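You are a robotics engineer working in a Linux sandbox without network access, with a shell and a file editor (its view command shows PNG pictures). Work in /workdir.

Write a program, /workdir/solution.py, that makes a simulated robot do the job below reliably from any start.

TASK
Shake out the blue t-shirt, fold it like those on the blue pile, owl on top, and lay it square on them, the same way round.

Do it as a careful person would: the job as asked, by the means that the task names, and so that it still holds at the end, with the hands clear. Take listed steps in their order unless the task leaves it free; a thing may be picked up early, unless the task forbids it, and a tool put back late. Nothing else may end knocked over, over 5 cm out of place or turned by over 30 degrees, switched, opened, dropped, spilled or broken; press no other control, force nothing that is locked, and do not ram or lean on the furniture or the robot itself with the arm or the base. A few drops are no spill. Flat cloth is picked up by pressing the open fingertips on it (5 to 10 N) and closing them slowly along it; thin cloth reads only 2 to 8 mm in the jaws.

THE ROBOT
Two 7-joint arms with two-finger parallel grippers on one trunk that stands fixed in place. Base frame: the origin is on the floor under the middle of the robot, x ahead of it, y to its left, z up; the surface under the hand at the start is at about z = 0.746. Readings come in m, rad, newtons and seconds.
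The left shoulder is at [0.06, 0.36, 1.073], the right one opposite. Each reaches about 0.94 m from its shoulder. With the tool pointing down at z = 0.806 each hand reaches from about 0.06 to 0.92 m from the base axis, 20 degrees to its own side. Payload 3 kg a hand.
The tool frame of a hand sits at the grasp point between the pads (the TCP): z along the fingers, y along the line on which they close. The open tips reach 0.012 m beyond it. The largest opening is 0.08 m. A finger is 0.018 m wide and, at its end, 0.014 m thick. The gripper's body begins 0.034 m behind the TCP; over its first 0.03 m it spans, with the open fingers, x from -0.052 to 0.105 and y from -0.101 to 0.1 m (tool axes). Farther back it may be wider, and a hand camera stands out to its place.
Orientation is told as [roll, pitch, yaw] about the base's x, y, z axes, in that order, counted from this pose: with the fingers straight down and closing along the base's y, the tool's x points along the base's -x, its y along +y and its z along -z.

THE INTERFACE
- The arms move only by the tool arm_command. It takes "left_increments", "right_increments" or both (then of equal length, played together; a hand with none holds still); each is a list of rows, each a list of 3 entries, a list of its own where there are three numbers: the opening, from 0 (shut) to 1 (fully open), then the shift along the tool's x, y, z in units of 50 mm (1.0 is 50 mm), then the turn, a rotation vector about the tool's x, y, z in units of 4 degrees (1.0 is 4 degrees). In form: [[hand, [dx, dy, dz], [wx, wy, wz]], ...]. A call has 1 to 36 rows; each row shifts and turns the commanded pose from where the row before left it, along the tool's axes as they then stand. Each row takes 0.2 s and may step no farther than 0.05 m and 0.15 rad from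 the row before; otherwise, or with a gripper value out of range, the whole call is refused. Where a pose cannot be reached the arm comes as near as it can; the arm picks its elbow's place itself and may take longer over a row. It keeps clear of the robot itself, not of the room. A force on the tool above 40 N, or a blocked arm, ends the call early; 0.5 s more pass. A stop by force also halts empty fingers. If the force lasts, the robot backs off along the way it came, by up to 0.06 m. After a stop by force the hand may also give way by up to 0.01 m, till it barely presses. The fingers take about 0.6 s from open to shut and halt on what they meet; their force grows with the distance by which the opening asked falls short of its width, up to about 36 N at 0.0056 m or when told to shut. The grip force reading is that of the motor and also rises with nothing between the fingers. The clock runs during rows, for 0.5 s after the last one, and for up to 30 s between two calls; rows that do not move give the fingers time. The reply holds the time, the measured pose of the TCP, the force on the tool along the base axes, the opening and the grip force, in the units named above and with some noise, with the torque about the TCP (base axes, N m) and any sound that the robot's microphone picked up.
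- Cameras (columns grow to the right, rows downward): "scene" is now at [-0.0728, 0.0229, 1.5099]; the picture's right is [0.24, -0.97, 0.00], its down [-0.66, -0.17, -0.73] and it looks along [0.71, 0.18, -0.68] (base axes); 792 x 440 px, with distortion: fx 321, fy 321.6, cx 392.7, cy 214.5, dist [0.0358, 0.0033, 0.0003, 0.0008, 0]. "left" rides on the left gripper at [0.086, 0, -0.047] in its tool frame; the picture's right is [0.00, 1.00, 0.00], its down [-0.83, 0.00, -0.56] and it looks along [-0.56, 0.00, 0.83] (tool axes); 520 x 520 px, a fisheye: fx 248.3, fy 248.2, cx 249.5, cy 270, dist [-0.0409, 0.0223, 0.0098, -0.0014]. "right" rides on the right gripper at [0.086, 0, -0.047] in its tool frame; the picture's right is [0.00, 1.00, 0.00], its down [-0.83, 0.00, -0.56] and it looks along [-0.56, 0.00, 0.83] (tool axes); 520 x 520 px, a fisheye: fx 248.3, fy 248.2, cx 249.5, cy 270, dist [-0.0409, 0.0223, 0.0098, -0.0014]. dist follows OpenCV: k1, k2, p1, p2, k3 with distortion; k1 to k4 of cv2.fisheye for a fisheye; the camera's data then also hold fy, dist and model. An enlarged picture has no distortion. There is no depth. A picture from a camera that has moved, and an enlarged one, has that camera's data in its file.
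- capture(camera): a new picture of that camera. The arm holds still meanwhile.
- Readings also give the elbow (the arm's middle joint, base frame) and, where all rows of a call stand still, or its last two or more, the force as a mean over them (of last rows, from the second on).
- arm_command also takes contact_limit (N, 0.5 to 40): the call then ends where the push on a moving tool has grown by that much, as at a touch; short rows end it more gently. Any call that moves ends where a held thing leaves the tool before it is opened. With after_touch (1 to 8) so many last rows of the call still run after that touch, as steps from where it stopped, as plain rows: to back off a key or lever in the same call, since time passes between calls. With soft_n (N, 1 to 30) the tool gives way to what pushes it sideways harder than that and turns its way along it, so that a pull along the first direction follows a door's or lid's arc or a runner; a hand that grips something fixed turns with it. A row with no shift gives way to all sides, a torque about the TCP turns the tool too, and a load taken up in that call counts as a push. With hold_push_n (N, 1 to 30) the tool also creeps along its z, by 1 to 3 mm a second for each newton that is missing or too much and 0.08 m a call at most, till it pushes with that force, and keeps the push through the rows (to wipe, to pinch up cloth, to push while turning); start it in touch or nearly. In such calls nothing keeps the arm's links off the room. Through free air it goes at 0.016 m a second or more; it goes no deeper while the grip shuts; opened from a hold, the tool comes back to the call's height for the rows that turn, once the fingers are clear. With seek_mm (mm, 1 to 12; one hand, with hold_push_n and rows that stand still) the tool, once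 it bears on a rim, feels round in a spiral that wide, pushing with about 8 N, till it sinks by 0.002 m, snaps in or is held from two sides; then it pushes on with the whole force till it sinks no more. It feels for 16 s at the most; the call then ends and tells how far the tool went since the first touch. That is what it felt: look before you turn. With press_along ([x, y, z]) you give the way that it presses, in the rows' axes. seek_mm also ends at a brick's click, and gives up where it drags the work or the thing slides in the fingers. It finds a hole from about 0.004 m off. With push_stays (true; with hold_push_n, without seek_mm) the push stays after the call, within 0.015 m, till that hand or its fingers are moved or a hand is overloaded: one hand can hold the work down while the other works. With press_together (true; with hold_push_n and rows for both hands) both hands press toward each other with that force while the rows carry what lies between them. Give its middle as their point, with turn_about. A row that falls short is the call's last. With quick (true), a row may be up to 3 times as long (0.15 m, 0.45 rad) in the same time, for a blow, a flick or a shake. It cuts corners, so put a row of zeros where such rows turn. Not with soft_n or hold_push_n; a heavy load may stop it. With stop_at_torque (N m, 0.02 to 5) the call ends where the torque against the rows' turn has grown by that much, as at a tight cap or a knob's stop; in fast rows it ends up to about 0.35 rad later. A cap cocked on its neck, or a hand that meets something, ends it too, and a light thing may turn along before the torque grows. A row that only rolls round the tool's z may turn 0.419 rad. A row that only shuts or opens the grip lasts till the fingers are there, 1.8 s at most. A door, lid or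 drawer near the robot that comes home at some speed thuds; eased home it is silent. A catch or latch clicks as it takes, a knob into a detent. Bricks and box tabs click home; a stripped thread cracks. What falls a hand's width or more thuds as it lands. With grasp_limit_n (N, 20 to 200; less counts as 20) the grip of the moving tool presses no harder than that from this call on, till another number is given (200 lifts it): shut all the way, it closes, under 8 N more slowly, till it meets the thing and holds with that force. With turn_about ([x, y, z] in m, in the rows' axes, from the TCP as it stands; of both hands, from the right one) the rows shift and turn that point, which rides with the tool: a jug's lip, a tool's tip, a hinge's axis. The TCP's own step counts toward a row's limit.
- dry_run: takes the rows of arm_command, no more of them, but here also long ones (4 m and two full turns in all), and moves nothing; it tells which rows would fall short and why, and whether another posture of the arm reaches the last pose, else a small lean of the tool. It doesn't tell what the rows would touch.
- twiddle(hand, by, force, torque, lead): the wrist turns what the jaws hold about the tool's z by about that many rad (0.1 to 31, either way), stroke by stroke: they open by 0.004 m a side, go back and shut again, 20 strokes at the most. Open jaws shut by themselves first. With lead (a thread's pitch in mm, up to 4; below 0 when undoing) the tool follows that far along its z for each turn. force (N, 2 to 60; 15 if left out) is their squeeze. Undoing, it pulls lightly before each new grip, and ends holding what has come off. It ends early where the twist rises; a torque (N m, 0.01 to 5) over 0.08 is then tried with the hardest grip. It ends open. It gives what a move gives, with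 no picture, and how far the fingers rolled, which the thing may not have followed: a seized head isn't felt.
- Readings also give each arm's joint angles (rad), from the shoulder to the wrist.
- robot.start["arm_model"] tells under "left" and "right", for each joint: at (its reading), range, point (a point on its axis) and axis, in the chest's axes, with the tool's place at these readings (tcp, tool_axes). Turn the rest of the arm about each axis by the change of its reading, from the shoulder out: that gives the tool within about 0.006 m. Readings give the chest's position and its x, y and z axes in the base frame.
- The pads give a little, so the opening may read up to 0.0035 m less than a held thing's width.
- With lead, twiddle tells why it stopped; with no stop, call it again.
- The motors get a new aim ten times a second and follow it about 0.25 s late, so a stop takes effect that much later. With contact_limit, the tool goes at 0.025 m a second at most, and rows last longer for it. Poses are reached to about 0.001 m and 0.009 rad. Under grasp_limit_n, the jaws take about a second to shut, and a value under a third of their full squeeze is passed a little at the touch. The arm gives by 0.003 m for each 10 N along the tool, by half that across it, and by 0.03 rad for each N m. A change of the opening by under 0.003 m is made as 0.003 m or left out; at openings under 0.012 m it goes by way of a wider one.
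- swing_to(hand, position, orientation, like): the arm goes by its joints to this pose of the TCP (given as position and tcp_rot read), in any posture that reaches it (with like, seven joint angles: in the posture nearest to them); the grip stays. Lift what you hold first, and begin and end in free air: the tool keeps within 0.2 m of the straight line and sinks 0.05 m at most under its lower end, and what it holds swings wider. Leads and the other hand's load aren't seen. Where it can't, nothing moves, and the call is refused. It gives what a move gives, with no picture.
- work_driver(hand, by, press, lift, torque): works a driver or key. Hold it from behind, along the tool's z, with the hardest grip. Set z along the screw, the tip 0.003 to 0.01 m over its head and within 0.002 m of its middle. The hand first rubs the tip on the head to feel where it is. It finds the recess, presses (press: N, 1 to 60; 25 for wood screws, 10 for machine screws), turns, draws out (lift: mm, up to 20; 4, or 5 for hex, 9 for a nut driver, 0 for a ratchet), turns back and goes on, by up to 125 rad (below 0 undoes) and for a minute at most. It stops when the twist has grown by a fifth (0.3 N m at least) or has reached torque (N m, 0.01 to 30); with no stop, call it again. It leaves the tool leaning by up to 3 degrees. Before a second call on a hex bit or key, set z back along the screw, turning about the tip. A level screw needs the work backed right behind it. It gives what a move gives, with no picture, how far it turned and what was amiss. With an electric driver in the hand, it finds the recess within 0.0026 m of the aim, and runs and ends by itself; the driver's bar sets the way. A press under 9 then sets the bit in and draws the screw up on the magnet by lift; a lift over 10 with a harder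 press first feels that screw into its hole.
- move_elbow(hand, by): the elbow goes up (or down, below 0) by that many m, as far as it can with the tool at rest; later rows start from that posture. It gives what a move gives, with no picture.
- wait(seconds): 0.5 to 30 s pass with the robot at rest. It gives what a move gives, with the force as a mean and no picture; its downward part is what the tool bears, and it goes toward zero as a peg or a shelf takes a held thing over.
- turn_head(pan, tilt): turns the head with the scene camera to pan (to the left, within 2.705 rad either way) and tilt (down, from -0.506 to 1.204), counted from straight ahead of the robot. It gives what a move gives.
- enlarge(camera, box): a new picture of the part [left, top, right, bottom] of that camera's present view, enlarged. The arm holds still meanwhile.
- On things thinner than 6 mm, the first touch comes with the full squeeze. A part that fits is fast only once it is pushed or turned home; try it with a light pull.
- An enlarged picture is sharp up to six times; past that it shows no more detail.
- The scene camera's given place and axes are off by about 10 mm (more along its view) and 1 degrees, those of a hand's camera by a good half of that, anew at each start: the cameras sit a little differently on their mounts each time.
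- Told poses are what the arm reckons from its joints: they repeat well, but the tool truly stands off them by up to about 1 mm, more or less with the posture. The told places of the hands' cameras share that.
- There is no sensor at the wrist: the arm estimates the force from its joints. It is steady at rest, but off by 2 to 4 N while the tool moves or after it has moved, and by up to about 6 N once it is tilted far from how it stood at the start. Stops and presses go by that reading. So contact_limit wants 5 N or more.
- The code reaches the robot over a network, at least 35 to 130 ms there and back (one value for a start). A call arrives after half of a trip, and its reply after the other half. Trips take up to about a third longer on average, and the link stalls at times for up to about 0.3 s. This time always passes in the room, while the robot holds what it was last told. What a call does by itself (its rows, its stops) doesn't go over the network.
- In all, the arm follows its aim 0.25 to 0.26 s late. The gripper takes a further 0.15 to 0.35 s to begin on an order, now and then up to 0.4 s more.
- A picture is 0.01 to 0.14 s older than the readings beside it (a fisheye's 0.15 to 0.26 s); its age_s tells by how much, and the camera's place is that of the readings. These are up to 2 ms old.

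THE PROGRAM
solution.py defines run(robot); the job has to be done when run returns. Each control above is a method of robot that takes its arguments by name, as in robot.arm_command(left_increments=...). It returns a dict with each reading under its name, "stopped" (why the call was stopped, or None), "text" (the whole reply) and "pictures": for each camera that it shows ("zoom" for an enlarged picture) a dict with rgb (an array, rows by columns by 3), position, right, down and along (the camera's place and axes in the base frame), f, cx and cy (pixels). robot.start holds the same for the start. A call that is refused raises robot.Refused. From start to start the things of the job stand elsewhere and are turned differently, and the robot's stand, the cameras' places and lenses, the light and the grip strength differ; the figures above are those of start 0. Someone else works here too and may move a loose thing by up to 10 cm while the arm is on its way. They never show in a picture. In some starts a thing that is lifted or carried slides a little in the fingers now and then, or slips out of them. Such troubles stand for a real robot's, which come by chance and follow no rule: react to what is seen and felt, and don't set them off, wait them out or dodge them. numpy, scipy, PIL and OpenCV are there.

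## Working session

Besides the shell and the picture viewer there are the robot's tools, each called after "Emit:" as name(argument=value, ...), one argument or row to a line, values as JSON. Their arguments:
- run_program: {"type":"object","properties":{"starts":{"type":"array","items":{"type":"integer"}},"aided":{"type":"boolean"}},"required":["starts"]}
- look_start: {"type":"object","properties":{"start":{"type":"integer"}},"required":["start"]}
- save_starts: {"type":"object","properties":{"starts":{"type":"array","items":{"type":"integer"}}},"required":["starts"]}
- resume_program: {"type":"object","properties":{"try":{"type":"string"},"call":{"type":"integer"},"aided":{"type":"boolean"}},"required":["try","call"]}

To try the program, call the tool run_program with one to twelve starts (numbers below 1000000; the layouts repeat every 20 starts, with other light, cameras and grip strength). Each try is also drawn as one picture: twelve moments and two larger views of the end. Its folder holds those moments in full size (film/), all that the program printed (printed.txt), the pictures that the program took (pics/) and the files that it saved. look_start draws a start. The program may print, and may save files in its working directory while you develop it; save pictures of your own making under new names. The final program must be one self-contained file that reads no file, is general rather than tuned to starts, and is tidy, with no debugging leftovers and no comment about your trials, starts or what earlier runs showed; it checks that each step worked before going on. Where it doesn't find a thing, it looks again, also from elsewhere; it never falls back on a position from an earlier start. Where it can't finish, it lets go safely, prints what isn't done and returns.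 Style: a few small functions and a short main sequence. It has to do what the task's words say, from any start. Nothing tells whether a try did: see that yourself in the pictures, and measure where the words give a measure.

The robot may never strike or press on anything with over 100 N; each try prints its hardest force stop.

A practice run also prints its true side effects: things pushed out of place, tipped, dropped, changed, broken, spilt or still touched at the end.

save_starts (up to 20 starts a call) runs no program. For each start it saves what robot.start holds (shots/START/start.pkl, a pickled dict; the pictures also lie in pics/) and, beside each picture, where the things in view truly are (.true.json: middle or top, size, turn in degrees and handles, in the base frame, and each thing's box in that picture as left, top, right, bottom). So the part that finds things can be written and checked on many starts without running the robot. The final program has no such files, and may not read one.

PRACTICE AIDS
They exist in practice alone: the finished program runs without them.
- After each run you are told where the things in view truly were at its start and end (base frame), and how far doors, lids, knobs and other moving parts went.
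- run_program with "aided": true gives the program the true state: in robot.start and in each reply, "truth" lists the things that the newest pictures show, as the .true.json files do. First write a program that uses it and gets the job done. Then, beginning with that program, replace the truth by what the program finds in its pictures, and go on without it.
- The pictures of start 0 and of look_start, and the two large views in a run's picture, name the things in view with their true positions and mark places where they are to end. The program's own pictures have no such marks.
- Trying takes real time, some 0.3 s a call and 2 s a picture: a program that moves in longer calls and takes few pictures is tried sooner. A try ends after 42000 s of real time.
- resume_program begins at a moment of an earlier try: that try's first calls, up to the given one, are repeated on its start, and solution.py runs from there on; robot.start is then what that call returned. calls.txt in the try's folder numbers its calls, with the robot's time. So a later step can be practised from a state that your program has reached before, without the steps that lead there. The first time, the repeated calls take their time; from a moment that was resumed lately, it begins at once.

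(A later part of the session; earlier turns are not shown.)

```bash
cd /workdir/dev && cat build.sh && cat head.py mot.py
```

```text
#!/bin/bash
cd /workdir/dev
cat "$@" > /workdir/solution.py
python3 -m py_compile /workdir/solution.py && echo built
"""Shakes out the blue t-shirt, folds it like those on the pile and lays it on them."""

import cv2
import numpy as np
from scipy import ndimage, optimize
from scipy.spatial import cKDTree
from scipy.spatial.transform import Rotation as Rot

HANDS = ("left", "right")
SIDE = {"left": 1, "right": -1}
DOWN = np.diag([-1.0, 1.0, -1.0])
FULL_OPENING = 0.08
TIP = 0.012


def other(hand):
    return HANDS[hand == "left"]


def unit(v):
    v = np.asarray(v, float)
    return v / max(np.linalg.norm(v), 1e-9)


def heading(v):
    return np.arctan2(v[1], v[0])


def along(angle):
    return np.array([np.cos(angle), np.sin(angle)])


def wrap(angle, middle=0.0, period=2 * np.pi):
    return (angle - middle + period / 2) % period + middle - period / 2


def pose(xy, z, yaw=0.0, lean=(0.0, 0.0)):
    """A tool pose as one vector; lean is the angle by which the fingers point along x and y."""
    return np.array([xy[0], xy[1], z, yaw, lean[0], lean[1]], float)


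def at_height(p, z):
    return np.r_[p[:2], z, p[3:]]


def axes(p):
    return (Rot.from_rotvec([p[5], -p[4], 0]) * Rot.from_rotvec([0, 0, p[3]])).as_matrix() @ DOWN


class Arms:
    """Moves the hands through poses in the base frame and keeps the newest readings."""

    def __init__(self, robot):
        self.robot, self.state = robot, dict(robot.start)
        chest = np.array(self.state["chest position"])
        self.shoulder = {h: chest + self.state["arm_model"][h]["point"][0] for h in HANDS}
        self.opening = {h: min(self.width(h), FULL_OPENING) if self.width(h) > 0.02 else 0.0 for h in HANDS}

    def call(self, name, **arguments):
        reply = getattr(self.robot, name)(**arguments)
        self.state.update(reply)
        return reply

    def width(self, hand):
        return self.state[hand + "_grip_width"]

    def azimuth(self, hand, xy):
        return heading(np.asarray(xy)[:2] - self.shoulder[hand][:2])

    def easy_yaw(self, hand, xy):
        """The middle of the wrist's range of turn at this place."""
        return self.azimuth(hand, xy) - 0.785 * SIDE[hand]

    def at(self, hand):
        position = self.state[hand + "_position"]
        turn = Rot.from_euler("xyz", self.state[hand + "_tcp_rot"])
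        fingers = turn.apply([0, 0, -1])
        lean = unit(fingers[:2]) * np.arccos(np.clip(-fingers[2], -1, 1))
        yaw = heading((Rot.from_rotvec([-lean[1], lean[0], 0]) * turn).apply([1, 0, 0]))
        return pose(position, position[2], wrap(yaw, self.easy_yaw(hand, position)), lean)

    def stretch(self, hand, p):
        """Distance from the shoulder to the wrist in this pose."""
        fingers = axes(p)[:, 2]
        out = np.append(along(self.azimuth(hand, p)), 0)
        wrist = p[:3] - 0.207 * fingers - 0.088 * unit(out - fingers * (out @ fingers))
        return np.linalg.norm(wrist - self.shoulder[hand])

    def reachable(self, hand, p):
        """The pose, leaning just as far as the arm's length demands."""
        p = np.array(p, float)
        for _ in range(60):
            length = self.stretch(hand, p)
            if 0.225 <= length <= 0.70:
                break
            p[4:] += 0.01 * along(self.azimuth(hand, p)) * (1 if length > 0.70 else -1)
        return p

    def send(self, tracks, **options):
        """One call of rows: for each hand a list of (pose, opening)."""
        increments = {}
        for hand, track in tracks.items():
            rows, last = increments.setdefault(hand + "_increments", []), self.at(hand)
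            for p, opening in track:
                back = axes(last).T
                shift = back @ (p - last)[:3] / 0.05
                turn = Rot.from_matrix(back @ axes(p)).as_rotvec(degrees=True) / 4
                rows.append([float(opening / FULL_OPENING), shift.tolist(), turn.tolist()])
                last, self.opening[hand] = p, opening
        return not self.call("arm_command", **increments, **options)["stopped"]

    def gap(self, hand, p):
        return np.linalg.norm((self.at(hand) - p) * [1, 1, 1, 0.15, 0.15, 0.15])

    def untwist(self, hand):
        """Brings the upper arm, which drifts round in time, back upright; the tool stays where it is."""
        for _ in range(3):
            angles = np.array(self.state[hand + "_joint angles"])
            if abs(angles[2]) < 0.7:
                return
            upright = [-SIDE[hand] * self.azimuth(hand, self.at(hand)), 0, 0]
            angles[[0, 2, 4]] += (upright - angles[[0, 2, 4]]) * min(1.4 / abs(angles[2]), 1)
            try:
                self.call("swing_to", hand=hand, position=self.state[hand + "_position"],
                          orientation=self.state[hand + "_tcp_rot"], like=angles.tolist())
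            except self.robot.Refused:
                return

    def move(self, ways, opening=None, step=0.048, rest=0, gently=False, **options):
        """Takes each hand through its list of poses, all hands in step. False if they didn't get there."""
        for _ in range(3):
            tracks, legs = self.plan(ways, opening, step, rest, gently)
            for first in range(0, max(len(legs) - 1, 1), 35):
                part = {h: track[first:first + 36] for h, track in tracks.items()}
                if not self.send(part, **options):
                    return False
                gaps = np.max([[self.gap(h, p) for p, _ in track] for h, track in part.items()], axis=0)
                if gaps[-1] > 0.012:
                    break
            else:
                return True
            ways = {h: way[legs[first + gaps.argmin()]:] for h, way in ways.items()}
            for hand in ways:
                self.call("move_elbow", hand=hand, by=0.3)
        return False

    def plan(self, ways, opening, step, rest, gently):
        """Cuts the ways into rows; also tells to which leg of the ways each row belongs."""
        last, tracks, legs = {h: self.at(h) for h in ways}, {h: [] for h in ways}, []
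        for k, goals in enumerate(zip(*ways.values())):
            shifts = {h: self.reachable(h, goal) - last[h] for h, goal in zip(ways, goals)}
            rows = int(np.ceil(max(max(np.linalg.norm(d[:3]) / step, np.linalg.norm(d[3:]) / 0.135, 1) for d in shifts.values())))
            shares = np.linspace(0, 1, rows + 1)[1:]
            if gently:
                shares = (1 - np.cos(np.linspace(0, np.pi, max(int(1.6 * rows) + 2, 9))[1:])) / 2
            for hand, shift in shifts.items():
                tracks[hand] += [(last[hand] + share * shift, opening or self.opening[hand]) for share in shares]
                last[hand] = last[hand] + shift
            legs += [k] * len(shares)
        return {h: track + track[-1:] * rest for h, track in tracks.items()}, legs + legs[-1:] * rest

    def grip(self, hands, opening, rows=1, **options):
        return self.send({h: [(self.at(h), opening)] * rows for h in hands}, **options)

    def press(self, hands, force=7):
        """Sinks the open fingers until they bear on what is under them."""
        for _ in range(6):
            self.grip(hands, self.opening[hands[0]], 5, hold_push_n=force)
            if all(self.state[h + "_force"][2] > force - 2 for h in hands):
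                return

    def sweep(self, hands, opening, inward):
        """Changes the opening slowly, with the finger on the inward side standing still."""
        start = max(self.width(hands[0]), 0.01)
        return self.send({h: [(self.at(h) + np.r_[inward * (start - gap) / 2, 0, 0, 0, 0], gap)
                              for gap in np.linspace(start, opening, 8)[1:]] for h in hands})

    def holds(self, hand):
        return self.opening[hand] == 0 and 0.001 < self.width(hand) < 0.02

    def capture(self, camera):
        return self.call("capture", camera=camera)["pictures"][camera]
```

```bash
cd /workdir/dev && cat vis.py see.py
```

```text
# ---------------------------------------------------------------- cameras

class Camera:
    """A picture of a hand's fisheye; mount (turn and shift) corrects the told place."""

    def __init__(self, picture, mount=np.zeros(6)):
        self.picture = picture
        told = np.array([picture[k] for k in ("right", "down", "along")]).T
        self.axes = told @ Rot.from_rotvec(mount[:3]).as_matrix()
        self.position = np.array(picture["position"]) + told @ mount[3:]

    def rays(self, xy, z):
        points = np.concatenate([xy, np.full(np.shape(xy)[:-1] + (1,), z)], -1)
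        return (points - self.position) @ self.axes

    def ground(self, rays, z):
        rays = rays @ self.axes.T
        return self.position[:2] + rays[..., :2] * (z - self.position[2]) / rays[..., 2:]

    def sample(self, xy, z):
        """Colours at these places of a level plane, and where the hand doesn't hide them."""
        x, y, depth = np.moveaxis(self.rays(xy, z), -1, 0)
        k, radius = self.picture["dist"], np.hypot(x, y) + 1e-9
        angle = np.arctan2(radius, depth)
        scale = angle * np.polyval([k[3], k[2], k[1], k[0], 1], angle ** 2) / radius
        u, v = x * scale, y * scale
        columns = (self.picture["f"] * u + self.picture["cx"]).astype("f4")
        rows = (self.picture["fy"] * v + self.picture["cy"]).astype("f4")
        rgb = cv2.remap(self.picture["rgb"].astype("f4"), columns, rows, cv2.INTER_LINEAR)
        return rgb, (angle < 1.0) & ((v < 0.27) | ((v < 0.7) & (abs(u) < 0.3)))


class TopView:
    """A level square of the table as seen from straight above; rows run along x, columns along y."""

    def __init__(self, camera, middle, half, z, cell=0.0015):
        self.camera, self.z, self.cell = camera, z, cell
        self.corner = np.asarray(middle, float)[:2] - half
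        steps = np.arange(0, 2 * half, cell)
        self.xy = self.corner + np.stack(np.meshgrid(steps, steps, indexing="ij"), -1)
        self.rgb, self.seen = camera.sample(self.xy, z)
        red, green, blue = np.moveaxis(np.log(cv2.GaussianBlur(self.rgb, (0, 0), 0.7) + 4), -1, 0)
        greenish = self.seen & (green - red > 0.2) & (green - blue > 0.05)
        tints = np.stack([blue - green, red - green], -1)
        blueness, redness = np.moveaxis(tints - np.median(tints[greenish], 0), -1, 0)
        glaring = blue > np.log(240)
        self.mat = self.seen & (abs(blueness) < 0.2) & (redness < 0.3) & ~glaring
        self.blue = self.seen & ((blueness > 0.27) | glaring) & (blue - red > 0.15)
        self.pink = self.seen & (blueness > 0.17) & (red - green > 0.2)
        printed = self.blue | self.pink
        self.cloth = printed | ndimage.binary_closing(printed, np.ones((3, 3)), round(0.009 / cell)) & (redness > 0.3)

    def place(self, cells):
        return self.corner + self.cell * np.asarray(cells, float)

    def patches(self, mask, least_area):
        """The mask's connected patches with their holes filled, the largest first."""
        mask = ndimage.binary_opening(ndimage.binary_closing(mask, iterations=2), iterations=2)
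        labels, count = ndimage.label(ndimage.binary_fill_holes(mask))
        found = [labels == i for i in np.flatnonzero(np.bincount(labels.ravel()) * self.cell ** 2 > least_area) if i]
        return sorted(found, key=np.sum, reverse=True)

    def grid_lines(self):
        light = np.log(self.rgb[..., 0] + 4)
        return cv2.GaussianBlur(light, (0, 0), 0.003 / self.cell) - cv2.GaussianBlur(light, (0, 0), 0.008 / self.cell)


def grid_matches(first, second, size=64, search=14):
    """Pairs of places at which two top views show the same bit of the mat's grid."""
    lines = first.grid_lines(), second.grid_lines()
    clear = ndimage.binary_erosion(ndimage.binary_closing(first.mat & second.mat, iterations=2), iterations=6)
    pairs = []
    for r, c in np.mgrid[search:len(clear) - size - search:24, search:len(clear) - size - search:24].reshape(2, -1).T:
        if not clear[r:r + size, c:c + size].all():
            continue
        window = lines[1][r - search:r + size + search, c - search:c + size + search]
        score = cv2.matchTemplate(window, lines[0][r:r + size, c:c + size], cv2.TM_CCOEFF_NORMED)
        i, j = np.unravel_index(score.argmax(), score.shape)
        if score[i, j] > 0.5 and 0 < min(i, j) and max(i, j) < 2 * search:
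            peak = [k + (a - c2) / (2 * (a - 2 * b + c2))
                    for k, (a, b, c2) in ((i, score[i - 1:i + 2, j]), (j, score[i, j - 1:j + 2]))]
            middle = np.array([r, c]) + size / 2
            pairs.append([first.place(middle), first.place(middle + peak - search)])
    return np.array(pairs).reshape(-1, 2, 2)


def fit_mount(pictures, middle, z):
    """The camera's true seat on the hand: the one with which all pictures agree on the mat."""
    mount = np.zeros(6)
    for _ in range(3):
        views = [TopView(Camera(p, mount), middle, 0.2, z) for p in pictures]
        links = []
        for i, j in zip(*np.triu_indices(len(views), 1)):
            pairs = grid_matches(views[i], views[j])
            links.append([(pictures[k], views[k].camera.rays(pairs[:, n], z)) for n, k in enumerate((i, j))])

        def misfit(m):
            gaps = [np.subtract(*(Camera(p, m).ground(rays, z) for p, rays in link)).ravel() for link in links]
            return np.concatenate(gaps + [0.03 * m])

        mount = optimize.least_squares(misfit, mount, loss="cauchy", f_scale=0.001 if mount.any() else 0.004).x
    return mount


# ---------------------------------------------------------------- the table

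class Trouble(Exception):
    """A step didn't work."""


class Miss(Trouble):
    """The fingers didn't catch the cloth."""


class Frame:
    """Axes on the table: u ahead along the heading, v to the left of it."""

    def __init__(self, origin, angle):
        self.origin, self.angle = np.asarray(origin, float), angle
        self.axes = np.array([along(angle), along(angle + np.pi / 2)])

    def __call__(self, u, v):
        return self.origin + np.stack(np.broadcast_arrays(u, v), -1) @ self.axes

    def local(self, xy):
        return (np.asarray(xy)[..., :2] - self.origin) @ self.axes.T


class Cloth:
    """A blue patch in a top view."""

    def __init__(self, view, patch):
        self.view, self.patch = view, patch
        contours, _ = cv2.findContours(patch.astype("u1"), cv2.RETR_EXTERNAL, cv2.CHAIN_APPROX_NONE)
        self.outline = view.place(max(contours, key=len)[:, 0, ::-1])
        self.inside = view.xy[patch]
        self.middle, self.area = self.inside.mean(0), patch.sum() * view.cell ** 2
        self.owl = view.xy[patch & ndimage.binary_opening(view.pink)]
        self.shows_owl = len(self.owl) * view.cell ** 2 > 0.0008
        self.whole = not (patch & ~ndimage.binary_erosion(view.seen, iterations=3)).any()

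    def rectangle(self, angle):
        """The tightest rectangle, as a frame at its middle that heads about along angle, and its size."""
        turn = cv2.minAreaRect(self.outline.astype("f4"))[2]
        frame = Frame(self.middle, wrap(np.radians(turn), angle, np.pi / 2))
        low, high = frame.local(self.outline).min(0), frame.local(self.outline).max(0)
        return Frame(frame(*(low + high) / 2), frame.angle), high - low

    def edges(self, frame, axis, at, half=0.015):
        """Where the cloth begins and ends along an axis of the frame, in a band that crosses the other one."""
        places = frame.local(self.inside)
        band = places[abs(places[:, 1 - axis] - at) < half, axis]
        if not len(band):
            raise Trouble("the shirt doesn't lie as it should")
        return np.array([band.min(), band.max()])

    def outermost(self, direction):
        return self.outline[np.argmax(self.outline @ direction)]

    def grip_at(self, tip):
        """A place just inside a tip of the outline."""
        return self.inside[np.linalg.norm(self.inside - tip, axis=1) < 0.028].mean(0)

    def squareness(self):
        return self.area / np.prod(self.rectangle(0)[1])


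def eye(xy, z, yaw=0.0, tilt=0.3):
    """A pose from which the hand's camera looks down on xy."""
    return pose(xy, z, yaw, -tilt * along(yaw))


def owl_place(first, second):
    """The point where the lines of sight to the owl meet, from two views of the same cloth."""
    eyes = [cloth.view.camera.position for cloth in (first, second)]
    rays = [np.r_[cloth.owl.mean(0), cloth.view.z] - at for cloth, at in zip((first, second), eyes)]
    return eyes[0] + rays[0] * np.linalg.lstsq(np.c_[rays[0], -rays[1]], eyes[1] - eyes[0], rcond=None)[0][0]


class Table:
    """What the hands' cameras and fingers have found out about the work place."""

    def __init__(self, arms):
        self.arms, self.mounts = arms, {h: np.zeros(6) for h in HANDS}
        self.z = 0.746
        self.survey()
        self.feel_mat()
        for hand in HANDS:
            self.calibrate(hand)

    def clear(self, hand):
        """Takes a hand up and out of the way, to its own side."""
        p = self.arms.at(hand)
        aside = [0.42, self.right + (0.72 if hand == "left" else -0.25)]
        aside[1] = SIDE[hand] * max(SIDE[hand] * aside[1], 0.35)
        if np.linalg.norm(p[:2] - aside) > 0.05:
            self.arms.move({hand: [at_height(p, max(p[2], self.z + 0.16)), pose(aside, self.z + 0.3)]})
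            self.arms.untwist(hand)

    def picture(self, hand, p):
        now = self.arms.at(hand)
        self.arms.move({hand: [at_height(now, max(now[2], self.z + 0.12)), p]}, FULL_OPENING, rest=1)
        return self.arms.capture(hand)

    def view(self, hand, p, middle, half, z, cell=0.0015):
        view = TopView(Camera(self.picture(hand, p), self.mounts[hand]), middle, half, z, cell)
        self.arms.untwist(hand)
        return view

    def cloths(self, view):
        on_mat = (view.xy[..., 0] > self.front - 0.012) & (view.xy[..., 1] > self.right - 0.055)
        return [Cloth(view, patch) for patch in view.patches(view.cloth & on_mat, 0.008)]

    def survey(self):
        """Finds the mat's front and right edges, the pile and the shirt, from one place after another."""
        self.arms.move({"right": [pose([0.45, -0.5], self.z + 0.35)]})
        for y in (0.33, 0.1, 0.55, 0.22, 0.44):
            view = self.view("left", eye([0.56, y], self.z + 0.5), [0.6, y], 0.8, self.z, 0.003)
            for mat in view.patches(view.mat, 0.2)[:1]:
                self.front, self.right = np.percentile(view.xy[mat], 0.5, axis=0)
                self.bare = np.array([self.front + 0.18, self.right + 0.25])
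                beside = view.xy[view.seen & (abs(view.xy[..., 0] - self.front - 0.15) < 0.05)]
                cloths = sorted(self.cloths(view), key=Cloth.squareness)
                if len(cloths) > 1 and cloths[-1].squareness() > 0.82 and beside[:, 1].min() < self.right - 0.03:
                    self.pile = Frame(cloths.pop().middle, 0.0)
                    self.near = max(cloths, key=lambda c: c.area).middle
                    return
        raise Trouble("the mat with the shirt and the pile wasn't found")

    def feel_mat(self):
        """Measures the mat's height with the fingertips."""
        spot = self.bare + [0, 0.08]
        self.arms.move({"left": [pose(spot, self.z + 0.1), pose(spot, self.z + 0.03)]}, 0.04)
        for _ in range(4):
            creep = [(self.arms.at("left") - [0, 0, 0.0004 * row, 0, 0, 0], 0.04) for row in range(1, 37)]
            if not self.arms.send({"left": creep}, contact_limit=6):
                self.z = self.arms.at("left")[2] - TIP
                return
        raise Trouble("the mat wasn't felt")

    def calibrate(self, hand):
        self.clear(other(hand))
        views = (0.06, 0.31, 0, 0.3), (0.03, 0.13, 0, 0.1), (0.03, 0.21, -1.1, 0.4), (0.03, 0.21, -2.4, 0.2)
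        poses = [eye(self.bare + ahead * along(SIDE[hand] * yaw), self.z + height, SIDE[hand] * yaw, tilt)
                 for ahead, height, yaw, tilt in views]
        self.mounts[hand] = fit_mount([self.picture(hand, p) for p in poses], self.bare, self.z)

    def look(self, what, near, height, z, wanted, aside=0.0):
        """Looks at a cloth from above; again, and from elsewhere, until all of it is in view."""
        for attempt in range(5):
            hand = "left" if near[1] > -0.02 else "right"
            self.clear(other(hand))
            view = self.view(hand, eye(near + [0.06, aside], self.z + height + 0.03 * attempt), near, 0.36, z)
            found = list(filter(wanted, self.cloths(view)))
            if found:
                cloth = min(found, key=lambda c: np.linalg.norm(c.middle - near))
                if cloth.whole and np.linalg.norm(cloth.middle - near) < 0.09:
                    return cloth
            near = cloth.middle if found else self.bare + [0.1, (0.0, 0.25, 0.45, -0.15, 0.0)[attempt]]
        raise Trouble(what + " wasn't found")

    def shirt(self, height=0.4, thick=0.005):
        cloth = self.look("the shirt", self.near, height, self.z + thick,
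                          lambda c: np.linalg.norm(c.inside - self.pile.origin, axis=1).min() > 0.04)
        self.near = cloth.middle
        return cloth

    def stack(self, z, aside=0.0):
        return self.look("the pile", self.pile.origin, 0.36, z,
                         lambda c: c.shows_owl and np.linalg.norm(c.middle - self.pile.origin) < 0.2, aside)

    def measure_pile(self):
        """Finds the pile's height and size, and its frame, which heads from the owl to the collar."""
        self.top = owl_place(self.stack(self.z + 0.03, -0.14), self.stack(self.z + 0.03))[2]
        cloth = self.stack(self.top - 0.008)
        self.owl = cloth.owl.mean(0)
        self.pile, self.pile_size = cloth.rectangle(heading(cloth.middle - self.owl))
        snap(cloth, f"pile {self.pile_size[0]:.3f}x{self.pile_size[1]:.3f} {self.top:.4f}")  #D
```

```bash
cd /workdir/dev && cat unf.py dbg.py job.py
```

```text
# ---------------------------------------------------------------- the shirt's shape

WIDTH = 0.31
HALF_COLLAR = np.array([(0.018, 0.072), (0.012, 0.061), (0.0, 0.053), (0.006, 0.03), (0.009, 0.01)])
COLLAR = np.concatenate([HALF_COLLAR, HALF_COLLAR * [1, -1]])


def contour(edges):
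    """Points of the flat shirt's outline, with u from the collar: the collar, and side edges at these v."""
    return np.concatenate([COLLAR] + [np.c_[np.linspace(0.22, 0.38, 6), np.full(6, v)] for v in edges])


def locate(cloth, guess, edges):
    """The frame at the collar of the shirt whose side edges lie at these v, and the outline's worst misfit."""
    tree, model, best = cKDTree(cloth.outline), contour(edges), np.r_[guess.origin, guess.angle]
    for reach in (0.04, 0.012, 0.003):
        tries = best + np.mgrid[-1:1:11j, -1:1:11j, -3:3:11j].reshape(3, -1).T * reach
        gaps = tree.query([Frame(t[:2], t[2])(*model.T) for t in tries])[0]
        index = np.argmin((np.minimum(gaps, 0.012) ** 1.5).sum(1))
        best = tries[index]
    return Frame(best[:2], best[2]), gaps[index].max()


def hem_corners(cloth, angle):
    """The left and right corner of the square end that points about along angle."""
    best, found = 0.9, None
    for turn in angle + np.arange(-0.9, 0.9, 0.02):
        u, v = Frame(cloth.middle, turn).local(cloth.inside[::3]).T
        band = v[u > u.max() - 0.12]
        fill = 3 * len(band) * cloth.view.cell ** 2 / (0.12 * np.ptp(band))
        if fill > best and abs(np.ptp(band) - WIDTH) < 0.035:
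            best, found = fill, turn
    if found is None:
        raise Trouble("the hem didn't fall open")
    return [cloth.outermost(along(found + SIDE[h] * np.pi / 4)) for h in HANDS]


def sleeve_ends(cloth, frame):
    """The right and left sleeve's end: out to the sides of an opened shirt, or the far ends of a heap."""
    if cloth.area > 0.06:
        return [cloth.outermost(frame.axes.T @ [-0.3, side]) for side in (-1, 1)]
    hull = cv2.convexHull(cloth.outline.astype("f4"))[:, 0].astype(float)
    gaps = np.linalg.norm(hull[:, None] - hull, axis=-1)
    return sorted(hull[list(np.unravel_index(gaps.argmax(), gaps.shape))], key=lambda p: p[1] - 0.5 * p[0])

import time as _time
_LOG = open("log.txt", "w")
def log(*a):
    print(*a, file=_LOG, flush=True)
def _f(v, n=3):
    return ",".join(f"{x:.{n}f}" for x in v)
_A = []
def _call(self, name, **kw):
    t = _time.time()
    reply = getattr(self.robot, name)(**kw)
    self.state.update(reply)
    s = self.state
    _A[:] = [self]
    self.n = getattr(self, "n", 0) + 1
    head = reply["text"].split("time:")[0].strip().replace("\n", " ")
    log(f"[{self.n} {name[:3]} {_time.time()-t:.0f}s t={s['time']:.0f}]", (reply.get("stopped") or head)[:130],
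        *[f"{h[0]}:{_f(self.at(h)[:3])} {_f(self.at(h)[3:],2)} F{_f(s[h+'_force'],0)} w{1000*s[h+'_grip_width']:.1f} e{s[h+'_elbow'][2]:.2f} q{_f(s[h+'_joint angles'][:3],1)}" for h in HANDS if h + "_increments" in kw or kw.get("hand") == h])
    if name == "capture":
        shirt(self)
    return reply
Arms.call = _call
def shirt(a, quiet=False):
    for t in a.state.get('truth', []):
        if t['name'] == 'blue t-shirt':
            if not quiet:
                c = np.array(t['corners'])
                log('    T', 'own', *[_f(k) for k in t['own_corners']], 'mid', _f(c.mean(0)), 'size', _f(np.linalg.norm(np.diff(c[:, :2], axis=0), axis=1)), 'N', _f(t['neck']), 'open', t['lies_open'], 'top', t['top_z'])
            return t
import os as _os, pickle as _pickle
RUN = int(_os.path.basename(_os.getcwd())[:3])
START = int(_os.getcwd().split("start")[-1].split("_")[0])

_n = [0]
def snap(cloth, name="", pts=(), lines=()):
    v = cloth.view
    im = np.ascontiguousarray(np.clip(v.rgb, 0, 255).astype("u1")[::-1, ::-1, ::-1])
    def px(xy):
        c = (np.asarray(xy)[..., :2] - v.corner) / v.cell; n = len(v.rgb) - 1
        return np.round(np.stack([n - c[..., 1], n - c[..., 0]], -1)).astype(int)
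    for p in pts:
        cv2.circle(im, px(p), 3, (0, 255, 255))
    for p in (_A and shirt(_A[0], True) or {}).get("own_corners", []):
        cv2.circle(im, px(p), 5, (255, 0, 255), 2)
    for l in lines:
        cv2.polylines(im, [px(np.array(l))], False, (0, 0, 255))
    c = px(cloth.middle); r = int(0.27 / v.cell)
    im = np.pad(im, ((r, r), (r, r), (0, 0)))[c[1]:c[1] + 2 * r, c[0]:c[0] + 2 * r].copy()
    _n[0] += 1
    cv2.putText(im, f"{START} {name}", (4, 22), 0, 0.7, (255, 255, 255), 2)
    t = _A and shirt(_A[0], True)
    if t:
        cv2.putText(im, f"top {t['top_z']}", (4, 2 * r - 8), 0, 0.7, (255, 255, 255), 2)
    cv2.imwrite(f"snap{_n[0]:02d}_{name.split(' ')[0]}.png", im)
    log("snap", _n[0], name)
V = {}


# ---------------------------------------------------------------- handling cloth

def pair(table, frame, u, half, height, lean=0.0, splay=0.0, turn=np.pi / 2):
    """Poses for both hands side by side, closing along u; splay keeps their wrists apart."""
    return {h: pose(frame(u, SIDE[h] * half), table.z + TIP + height, frame.angle - SIDE[h] * turn,
                    frame.axes.T @ [lean, -SIDE[h] * splay]) for h in HANDS}


def approach(table, frame, u):
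    """Brings both hands over the shirt, well apart."""
    table.arms.move({h: [p] for h, p in pair(table, frame, u, 0.2, 0.22, turn=1.0).items()})
    for hand in HANDS:
        table.arms.untwist(hand)


def pinch(table, spots, opening=0.045, inward=None):
    """Presses the open fingers on the cloth and closes them; with inward, the outer one sweeps an edge in."""
    arms, hands = table.arms, list(spots)
    ways = {h: [at_height(arms.at(h), max(arms.at(h)[2], table.z + 0.14)), at_height(p, table.z + 0.15),
                at_height(p, p[2] + 0.03), at_height(p, p[2] + 0.01)] for h, p in spots.items()}
    if not arms.move(ways, opening):
        raise Miss("the hands didn't get to the shirt")
    arms.press(hands)
    if inward is not None:
        arms.move({h: [at_height(arms.at(h), max(arms.at(h)[2], p[2]))] for h, p in spots.items()})
        arms.sweep(hands, 0.014, inward)
    arms.grip(hands, 0.0)
    log("grab", [round(1000 * arms.width(h), 1) for h in spots])  #D
    if not all(map(arms.holds, hands)):
        raise Miss("the fingers didn't catch the cloth")


def carry(table, way, **options):
    """Takes the held cloth through a list of poses, each given for every holding hand."""
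    hands = list(way[0])
    arrived = table.arms.move({h: [p[h] for p in way] for h in hands}, **options)
    if not all(map(table.arms.holds, hands)):
        raise Trouble("the shirt slipped out of the fingers")
    if not arrived:
        raise Trouble("the hands didn't get through with the shirt")


def release(table, hands, opening=0.045, inward=None, away=(0.0, 0.0)):
    """Opens the fingers, draws them away level and lifts them."""
    arms = table.arms
    if inward is None:
        arms.grip(hands, opening)
    else:
        arms.sweep(hands, opening, inward)
    arms.move({h: [arms.at(h) + np.r_[away, z, 0, 0, 0] for z in (0.005, 0.1)] for h in hands})


def let_go(table):
    """Sets down whatever the hands hold and lifts them off it."""
    arms = table.arms
    lowered = {h: [at_height(arms.at(h), min(arms.at(h)[2], table.z + 0.09))] for h in HANDS if arms.holds(h)}
    if lowered:
        arms.move(lowered, step=0.03)
    release(table, HANDS)


def patiently(step, table, *arguments):
    """Runs a step, and again from its first look if the fingers miss."""
    for _ in range(3):
        try:
            return step(table, *arguments)
        except Miss as miss:
            log("MISS", miss)  #D
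            trouble = miss
            let_go(table)
    raise Trouble(str(trouble))


def arc(start, end, height, rest, tilt):
    """Places, heights and leans on the way that turns cloth over from start to end."""
    return [(start + (end - start) * (1 - np.cos(t)) / 2, height * np.sin(t) + rest * t / np.pi,
             -np.sign(end - start) * tilt * t / np.pi) for t in np.linspace(0, np.pi, 10)[1:]]


# ---------------------------------------------------------------- shaking out

def work_frame(table):
    """Where the collar is to lie and which way the hem, so that both hands reach all of the shirt."""
    collar = np.array([max(table.front + 0.06, 0.345), max(table.right + 0.22, 0.0)])
    reach = np.linalg.norm(collar + [0.39, -0.07] - table.arms.shoulder["right"][:2])
    return Frame(collar, -np.clip((reach - 0.79) / 0.27, 0, 0.2))


def fetch(table, cloth, spot, out):
    """The left hand brings an end of the heap within reach of the right one."""
    arms = table.arms
    away = spot - arms.shoulder["right"][:2]
    goal = spot - unit(away) * max(np.linalg.norm(away) - 0.76, 0.06)
    yaw, turn = wrap(out, arms.easy_yaw("left", spot), np.pi), wrap(heading(goal - cloth.middle) - out)
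    table.clear("right")
    pinch(table, {"left": pose(spot, table.z + 0.01, yaw)})
    carry(table, [{"left": pose(spot + 0.005 * along(out), table.z + 0.04, yaw)},
                  {"left": pose((spot + goal) / 2 + 0.01 * along(out), table.z + 0.04, yaw + turn / 2)},
                  {"left": pose(goal, table.z + 0.022, yaw + turn)}])
    release(table, ["left"])


def take_sleeves(table, frame):
    """Lifts the shirt by the ends of its sleeves; gives half the span to which it may be stretched."""
    arms = table.arms
    cloth = table.shirt(0.33)
    ends = sleeve_ends(cloth, frame)
    leftward = ends[1] - cloth.middle
    for fetched in range(4):
        snap(cloth, "heap", ends)  #D
        right, left = map(cloth.grip_at, ends)
        out = heading(ends[0] - ends[1])
        if np.linalg.norm(right - arms.shoulder["right"][:2]) < 0.8:
            break
        if fetched == 3:
            raise Trouble("the shirt lies out of the right hand's reach")
        fetch(table, cloth, right, out)
        cloth = table.shirt(0.33)
        end = cloth.outermost(leftward)
        ends = max(cloth.outline, key=lambda p: np.linalg.norm(p - end)), end
    spots = {"right": pose(right, table.z + 0.01, wrap(out + np.pi, arms.easy_yaw("right", right))),
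             "left": pose(left, table.z + 0.01, wrap(out, arms.easy_yaw("left", left)))}
    arms.move({h: [p + np.r_[-SIDE[h] * 0.08 * along(out), 0.21, 0, 0, 0]] for h, p in spots.items()})
    pinch(table, spots)
    half = min(np.linalg.norm(left - right) / 2, 0.2) if cloth.area > 0.06 else 0.2
    outward = np.clip(half - np.linalg.norm(left - right) / 2, 0, 0.04) * along(out)
    carry(table, [{h: arms.at(h) + np.r_[-SIDE[h] * outward, 0.15, 0, 0, 0] for h in HANDS}])
    return half


def shake(table, frame):
    """Shakes the shirt by its sleeves and lays it down towards the robot."""
    half = take_sleeves(table, frame)
    carry(table, [pair(table, frame, 0.3, half, 0.4)], gently=True)
    shakes = np.repeat([(0.32, 0.51), (0.28, 0.38), (0.32, 0.51), (0.3, 0.38)], 2, axis=0)
    carry(table, [pair(table, frame, u, half, height) for u, height in shakes], quick=True, step=0.145)
    carry(table, [pair(table, frame, u, half + 0.005, height) for u, height in ((0.39, 0.34), (0.06, 0.02))], gently=True)
    release(table, HANDS, 0.05)
    table.near = frame(0.2, 0)


def spread(table, frame):
    """Lifts the shirt by the corners of its hem and draws it out flat, swaying it to free the sleeves."""
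    cloth = table.shirt()
    snap(cloth, "lay1")  #D
    left, right = hem_corners(cloth, frame.angle)
    hem, half = Frame((left + right) / 2, heading(left - right) - np.pi / 2), np.linalg.norm(left - right) / 2 - 0.015
    pinch(table, pair(table, hem, -0.01, half, -0.002))
    half = np.clip(WIDTH / 2 - 0.015, half, half + 0.01)
    carry(table, [pair(table, frame, u, half, height) for u, height in ((0.28, 0.12), (0.12, 0.3))])
    carry(table, [pair(table, frame, -0.04, half, 0.44)], gently=True)
    sway = min(frame.local(table.pile.origin)[1] - 0.35, 0.12)
    way = (0.02, 0, 0.28), (0.04, sway, 0.27), (0.08, -0.07, 0.26), (0.14, 0.05, 0.24), (0.3, 0, 0.12), (0.395, 0, 0.012)
    carry(table, [pair(table, Frame(frame(0, v), frame.angle), u, half, height) for u, v, height in way], step=0.035)
    release(table, HANDS)
    table.near = frame(0.2, 0)


def shake_out(table):
    """Leaves the shirt lying flat and face down, with the collar nearest."""
    frame = work_frame(table)
    log("frame", frame.origin, frame.angle, "z", table.z, V)  #D
    patiently(shake, table, frame)
    patiently(spread, table, frame)
    cloth = table.shirt()
    table.collar, misfit = locate(cloth, frame, [WIDTH / 2 + 0.003, -WIDTH / 2 - 0.003])
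    snap(cloth, f"flat {misfit:.3f}")  #D
    if V.pop("again", 0):  #D
        raise Trouble("forced")  #D
    if cloth.shows_owl or misfit > 0.014:
        raise Trouble("the shirt doesn't lie flat on its face")


# ---------------------------------------------------------------- folding

def flip(table, spot, fold, height, shift=0.0):
    """Turns the cloth at spot over the line v = fold, and by shift along it."""
    arms, frame = table.arms, table.collar
    u, v = frame.local(spot)
    hand = min(HANDS, key=lambda h: np.linalg.norm(spot - arms.shoulder[h][:2]) - 0.02 * SIDE[h])
    yaw = wrap(frame.angle, arms.easy_yaw(hand, spot), np.pi)
    table.clear(other(hand))
    pinch(table, {hand: pose(spot, table.z + 0.014, yaw)}, 0.035)
    carry(table, [{hand: pose(frame(u + shift * (v - w) / (2 * (v - fold)), w), table.z + TIP + z, yaw, lean * frame.axes[1])}
                  for w, z, lean in arc(v, 2 * fold - v, height, 0.018, 0.35)])
    release(table, [hand], 0.04)


def fold_side(table, side, opposite):
    """Turns in the sleeve and the hem's corner of one side; the other side's edge lies at v = opposite."""
    half = table.pile_size[1] / 2
    for _ in range(5):
        cloth = table.shirt()
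        table.collar = locate(cloth, table.collar, [opposite])[0]
        u, out = (table.collar.local(cloth.outline) * [1, side]).T
        snap(cloth, f"side{side}.{_} {out.max():.3f}", [], [table.collar([0, 0.415], 0.09), table.collar([0, 0.415], -0.09)])  #D
        wide = out > half + 0.018
        if not wide.any():
            return
        sleeve = (out[u < 0.2] > half + 0.045).any()
        zone = u < 0.2 if sleeve else u > 0.36 if wide[u > 0.36].any() else wide
        spot = cloth.grip_at(np.median(cloth.outline[zone & (out > out[zone].max() - 0.004)], axis=0))
        if sleeve:
            flip(table, spot, side * (half + 0.008), 0.55 * (side * table.collar.local(spot)[1] - half - 0.008))
        else:
            flip(table, spot, side * (half - 0.01), 0.07, 0.01)
    raise Trouble("a side of the shirt didn't stay folded")


def fold_across(table):
    """Takes the strip by its shoulders and lays them over on the hem."""
    cloth = table.shirt()
    frame = locate(cloth, table.collar, np.array([0.49, -0.49]) * table.pile_size[1])[0]
    near, far = (frame(u, cloth.edges(frame, 1, u, 0.03).mean()) for u in (0.07, 0.35))
    frame = Frame(near - 0.07 * unit(far - near), heading(far - near))
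    grips = {h: cloth.edges(frame, 0, SIDE[h] * 0.075, 0.003)[0] + 0.027 for h in HANDS}
    snap(cloth, "strip " + _f([np.ptp(cloth.edges(frame, 1, u)) for u in (0.055, 0.135, 0.215, 0.295, 0.375)]).replace("0.", ""), [frame(grips[h], SIDE[h] * 0.072) for h in HANDS], [frame([0, 0.415], 0.09), frame([0, 0.415], -0.09)])  #D
    approach(table, frame, 0.22)
    pinch(table, {h: pair(table, frame, grips[h], 0.072, 0.002, 0.05, 0.15)[h] for h in HANDS})
    arcs = [[pair(table, frame, u, 0.072, height, lean, 0.15)[h]
             for u, height, lean in arc(grips[h], 2 * table.pile_size[0] + 0.002 - grips[h], 0.14, 0.045, 0.5)] for h in HANDS]
    carry(table, [dict(zip(HANDS, poses)) for poses in zip(*arcs)])
    release(table, HANDS, 0.04, away=0.03 * frame.axes[0])
    table.near = frame(0.31, 0)


def packet(table):
    """The folded shirt as it lies on the mat, its frame and its size."""
    cloth = table.shirt(0.3, 0.016)
    snap(cloth, "packet " + _f(cloth.rectangle(0)[1]) + f" {cloth.squareness():.2f}")  #D
    if not cloth.shows_owl or cloth.squareness() < 0.75:
        raise Trouble("the folded shirt isn't square with its owl on top")
    return cloth, *cloth.rectangle(heading(cloth.middle - cloth.owl.mean(0)))


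def fold(table):
    patiently(fold_side, table, 1, -WIDTH / 2 - 0.002)
    patiently(fold_side, table, -1, table.pile_size[1] / 2 - 0.004)
    patiently(fold_across, table)
    patiently(pull_near, table)


def pull_near(table):
    """Draws the folded shirt by the corners of its fold into line with the pile, which smooths it."""
    _, frame, size = packet(table)
    turn = np.clip(wrap(table.pile.angle - frame.angle), -0.6, 0.6)
    goal = Frame([table.pile.origin[0] + 0.01, max(table.right + 0.12, 0.1)], frame.angle + turn)
    u, half = 0.016 - size[0] / 2, max(size[1] / 2 - 0.022, 0.068)
    approach(table, frame, 0)
    pinch(table, pair(table, frame, u, half, 0.008, 0, 0.15), 0.055)
    carry(table, [pair(table, frame, u, half, 0.02, 0, 0.15), pair(table, goal, u, half, 0.015, 0, 0.15)], step=0.03)
    release(table, HANDS, 0.055)
    table.near = goal.origin


# ---------------------------------------------------------------- stacking

def lay_on_pile(table):
    """Scoops up the folded shirt's left edge, slides it to the pile and draws it over the top."""
    def hand(on, v, z, lean=-0.12):
        return {"left": pose(on(-0.012, v), z + TIP, on.angle, lean * on.axes[1])}

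    table.measure_pile()
    cloth, frame, size = packet(table)
    pile, top, side = Frame(table.pile(0.006, 0), table.pile.angle), table.top, -table.pile_size[1] / 2
    inner, high = cloth.edges(frame, 1, -0.012)[1] - 0.052, top + max(size[1] - 0.09, 0.09)
    pinch(table, hand(frame, inner + 0.035, table.z + 0.006), 0.068, -frame.axes[1])
    carry(table, [hand(frame, inner + 0.01, table.z + 0.04), hand(pile, side - 0.13, table.z + 0.04)], step=0.025)
    carry(table, [hand(pile, side - 0.02, high), hand(pile, -0.02, high), hand(pile, inner + 0.018, top + 0.012, 0)], step=0.025)
    release(table, ["left"], 0.068, -pile.axes[1])


def overhang(table, name):
    """The pile from above, and how far each point of its outline lies beyond each of its former edges."""
    cloth = table.stack(table.top + 0.015)
    places = table.pile.local(cloth.outline)
    over = np.c_[places, -places] - np.tile(table.pile_size, 2) / 2 - 0.003
    snap(cloth, f"{name} " + _f(1000 * over.max(0), 0) + " o" + _f(1000 * (cloth.owl.mean(0) - table.owl), 0), [], [table.pile(*(np.array([[-1, -1, 1, 1, -1], [-1, 1, 1, -1, -1]]).T * (table.pile_size / 2 + 0.003)).T)])  #D
    return cloth, over


def tuck(table, cloth, over):
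    """Pushes the part that stands out most back over the pile."""
    side = over.max(0).argmax()
    depth, out = over[:, side].max(), along(table.pile.angle + side * np.pi / 2)
    spot = (cloth.outline - over[:, side, None] * out)[over[:, side] > depth - 0.008].mean(0)
    yaw = wrap(heading(-out), table.arms.easy_yaw("left", spot))
    way = (depth + 0.03, 0.08), (depth + 0.03, -0.015), (0.018, 0), (0.009 - min(depth, 0.024), 0.005), (0.03, 0.02), (0.03, 0.08)
    poses = [pose(spot + gap * out, table.top + TIP + z, yaw, -0.3 * out) for gap, z in way]
    table.arms.move({"left": poses[:1]}, 0.04)
    table.arms.move({"left": poses[1:]}, step=0.012)


def pat(table):
    """Pats the top shirt down along both of its side folds."""
    spots = [(-0.075, -0.02), (-0.025, -0.02), (0.025, -0.02), (0.03, 0.025), (-0.02, 0.025), (-0.07, 0.025)]
    way = [pose(table.pile(*spot), table.top + TIP + z, table.pile.angle) for spot in spots for z in (0.06, 0.014, 0.06)]
    table.arms.move({"left": way[:1]}, FULL_OPENING)
    table.arms.move({"left": way[1:]}, step=0.02)


def square_up(table):
    """Tidies the shirt on the pile and checks how it lies there."""
    for _ in range(3):
        cloth, over = overhang(table, "laid")
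        if over.max() < 0.01:
            break
        tuck(table, cloth, over)
    pat(table)
    aslant = table.stack(table.top + 0.015, -0.14)
    cloth, over = overhang(table, "end")
    owl = owl_place(aslant, cloth)
    log("OWL", owl, table.owl, table.top)  #D
    table.picture("left", pose(table.pile(0.0, -0.2), table.top + 0.1, np.pi / 2, (0, 0.2)))  #D
    if owl[2] < table.top + 0.006:
        raise Trouble("the shirt isn't on the pile")
    if over.max() > 0.015 or abs(owl[:2] - table.owl).max() > 0.03:
        raise Trouble("the shirt doesn't lie square on the pile")


# ---------------------------------------------------------------- the job

def attempt(table, steps, tries):
    """Runs the steps in turn, all over again after a trouble."""
    for left in reversed(range(tries)):
        try:
            for step in steps:
                step(table)
            return
        except Trouble as trouble:
            log("TROUBLE", trouble)  #D
            let_go(table)
            if not left:
                raise


def run(robot):
    V.update(again=START % 3 == 0)  #D
    table = Table(Arms(robot))
    try:
        table.measure_pile()
        _pickle.dump({k: (v.origin, v.angle) if k == "pile" else v for k, v in table.__dict__.items() if k != "arms"}, open("state.pkl", "wb"))  #D
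        attempt(table, [shake_out, fold], 4)
        patiently(lay_on_pile, table)
        square_up(table)
    except (Trouble, robot.Refused) as trouble:
        log("TROUBLE", trouble)  #D
        let_go(table)
        print("Not done:", trouble)
    for hand in HANDS:
        table.clear(hand)
```

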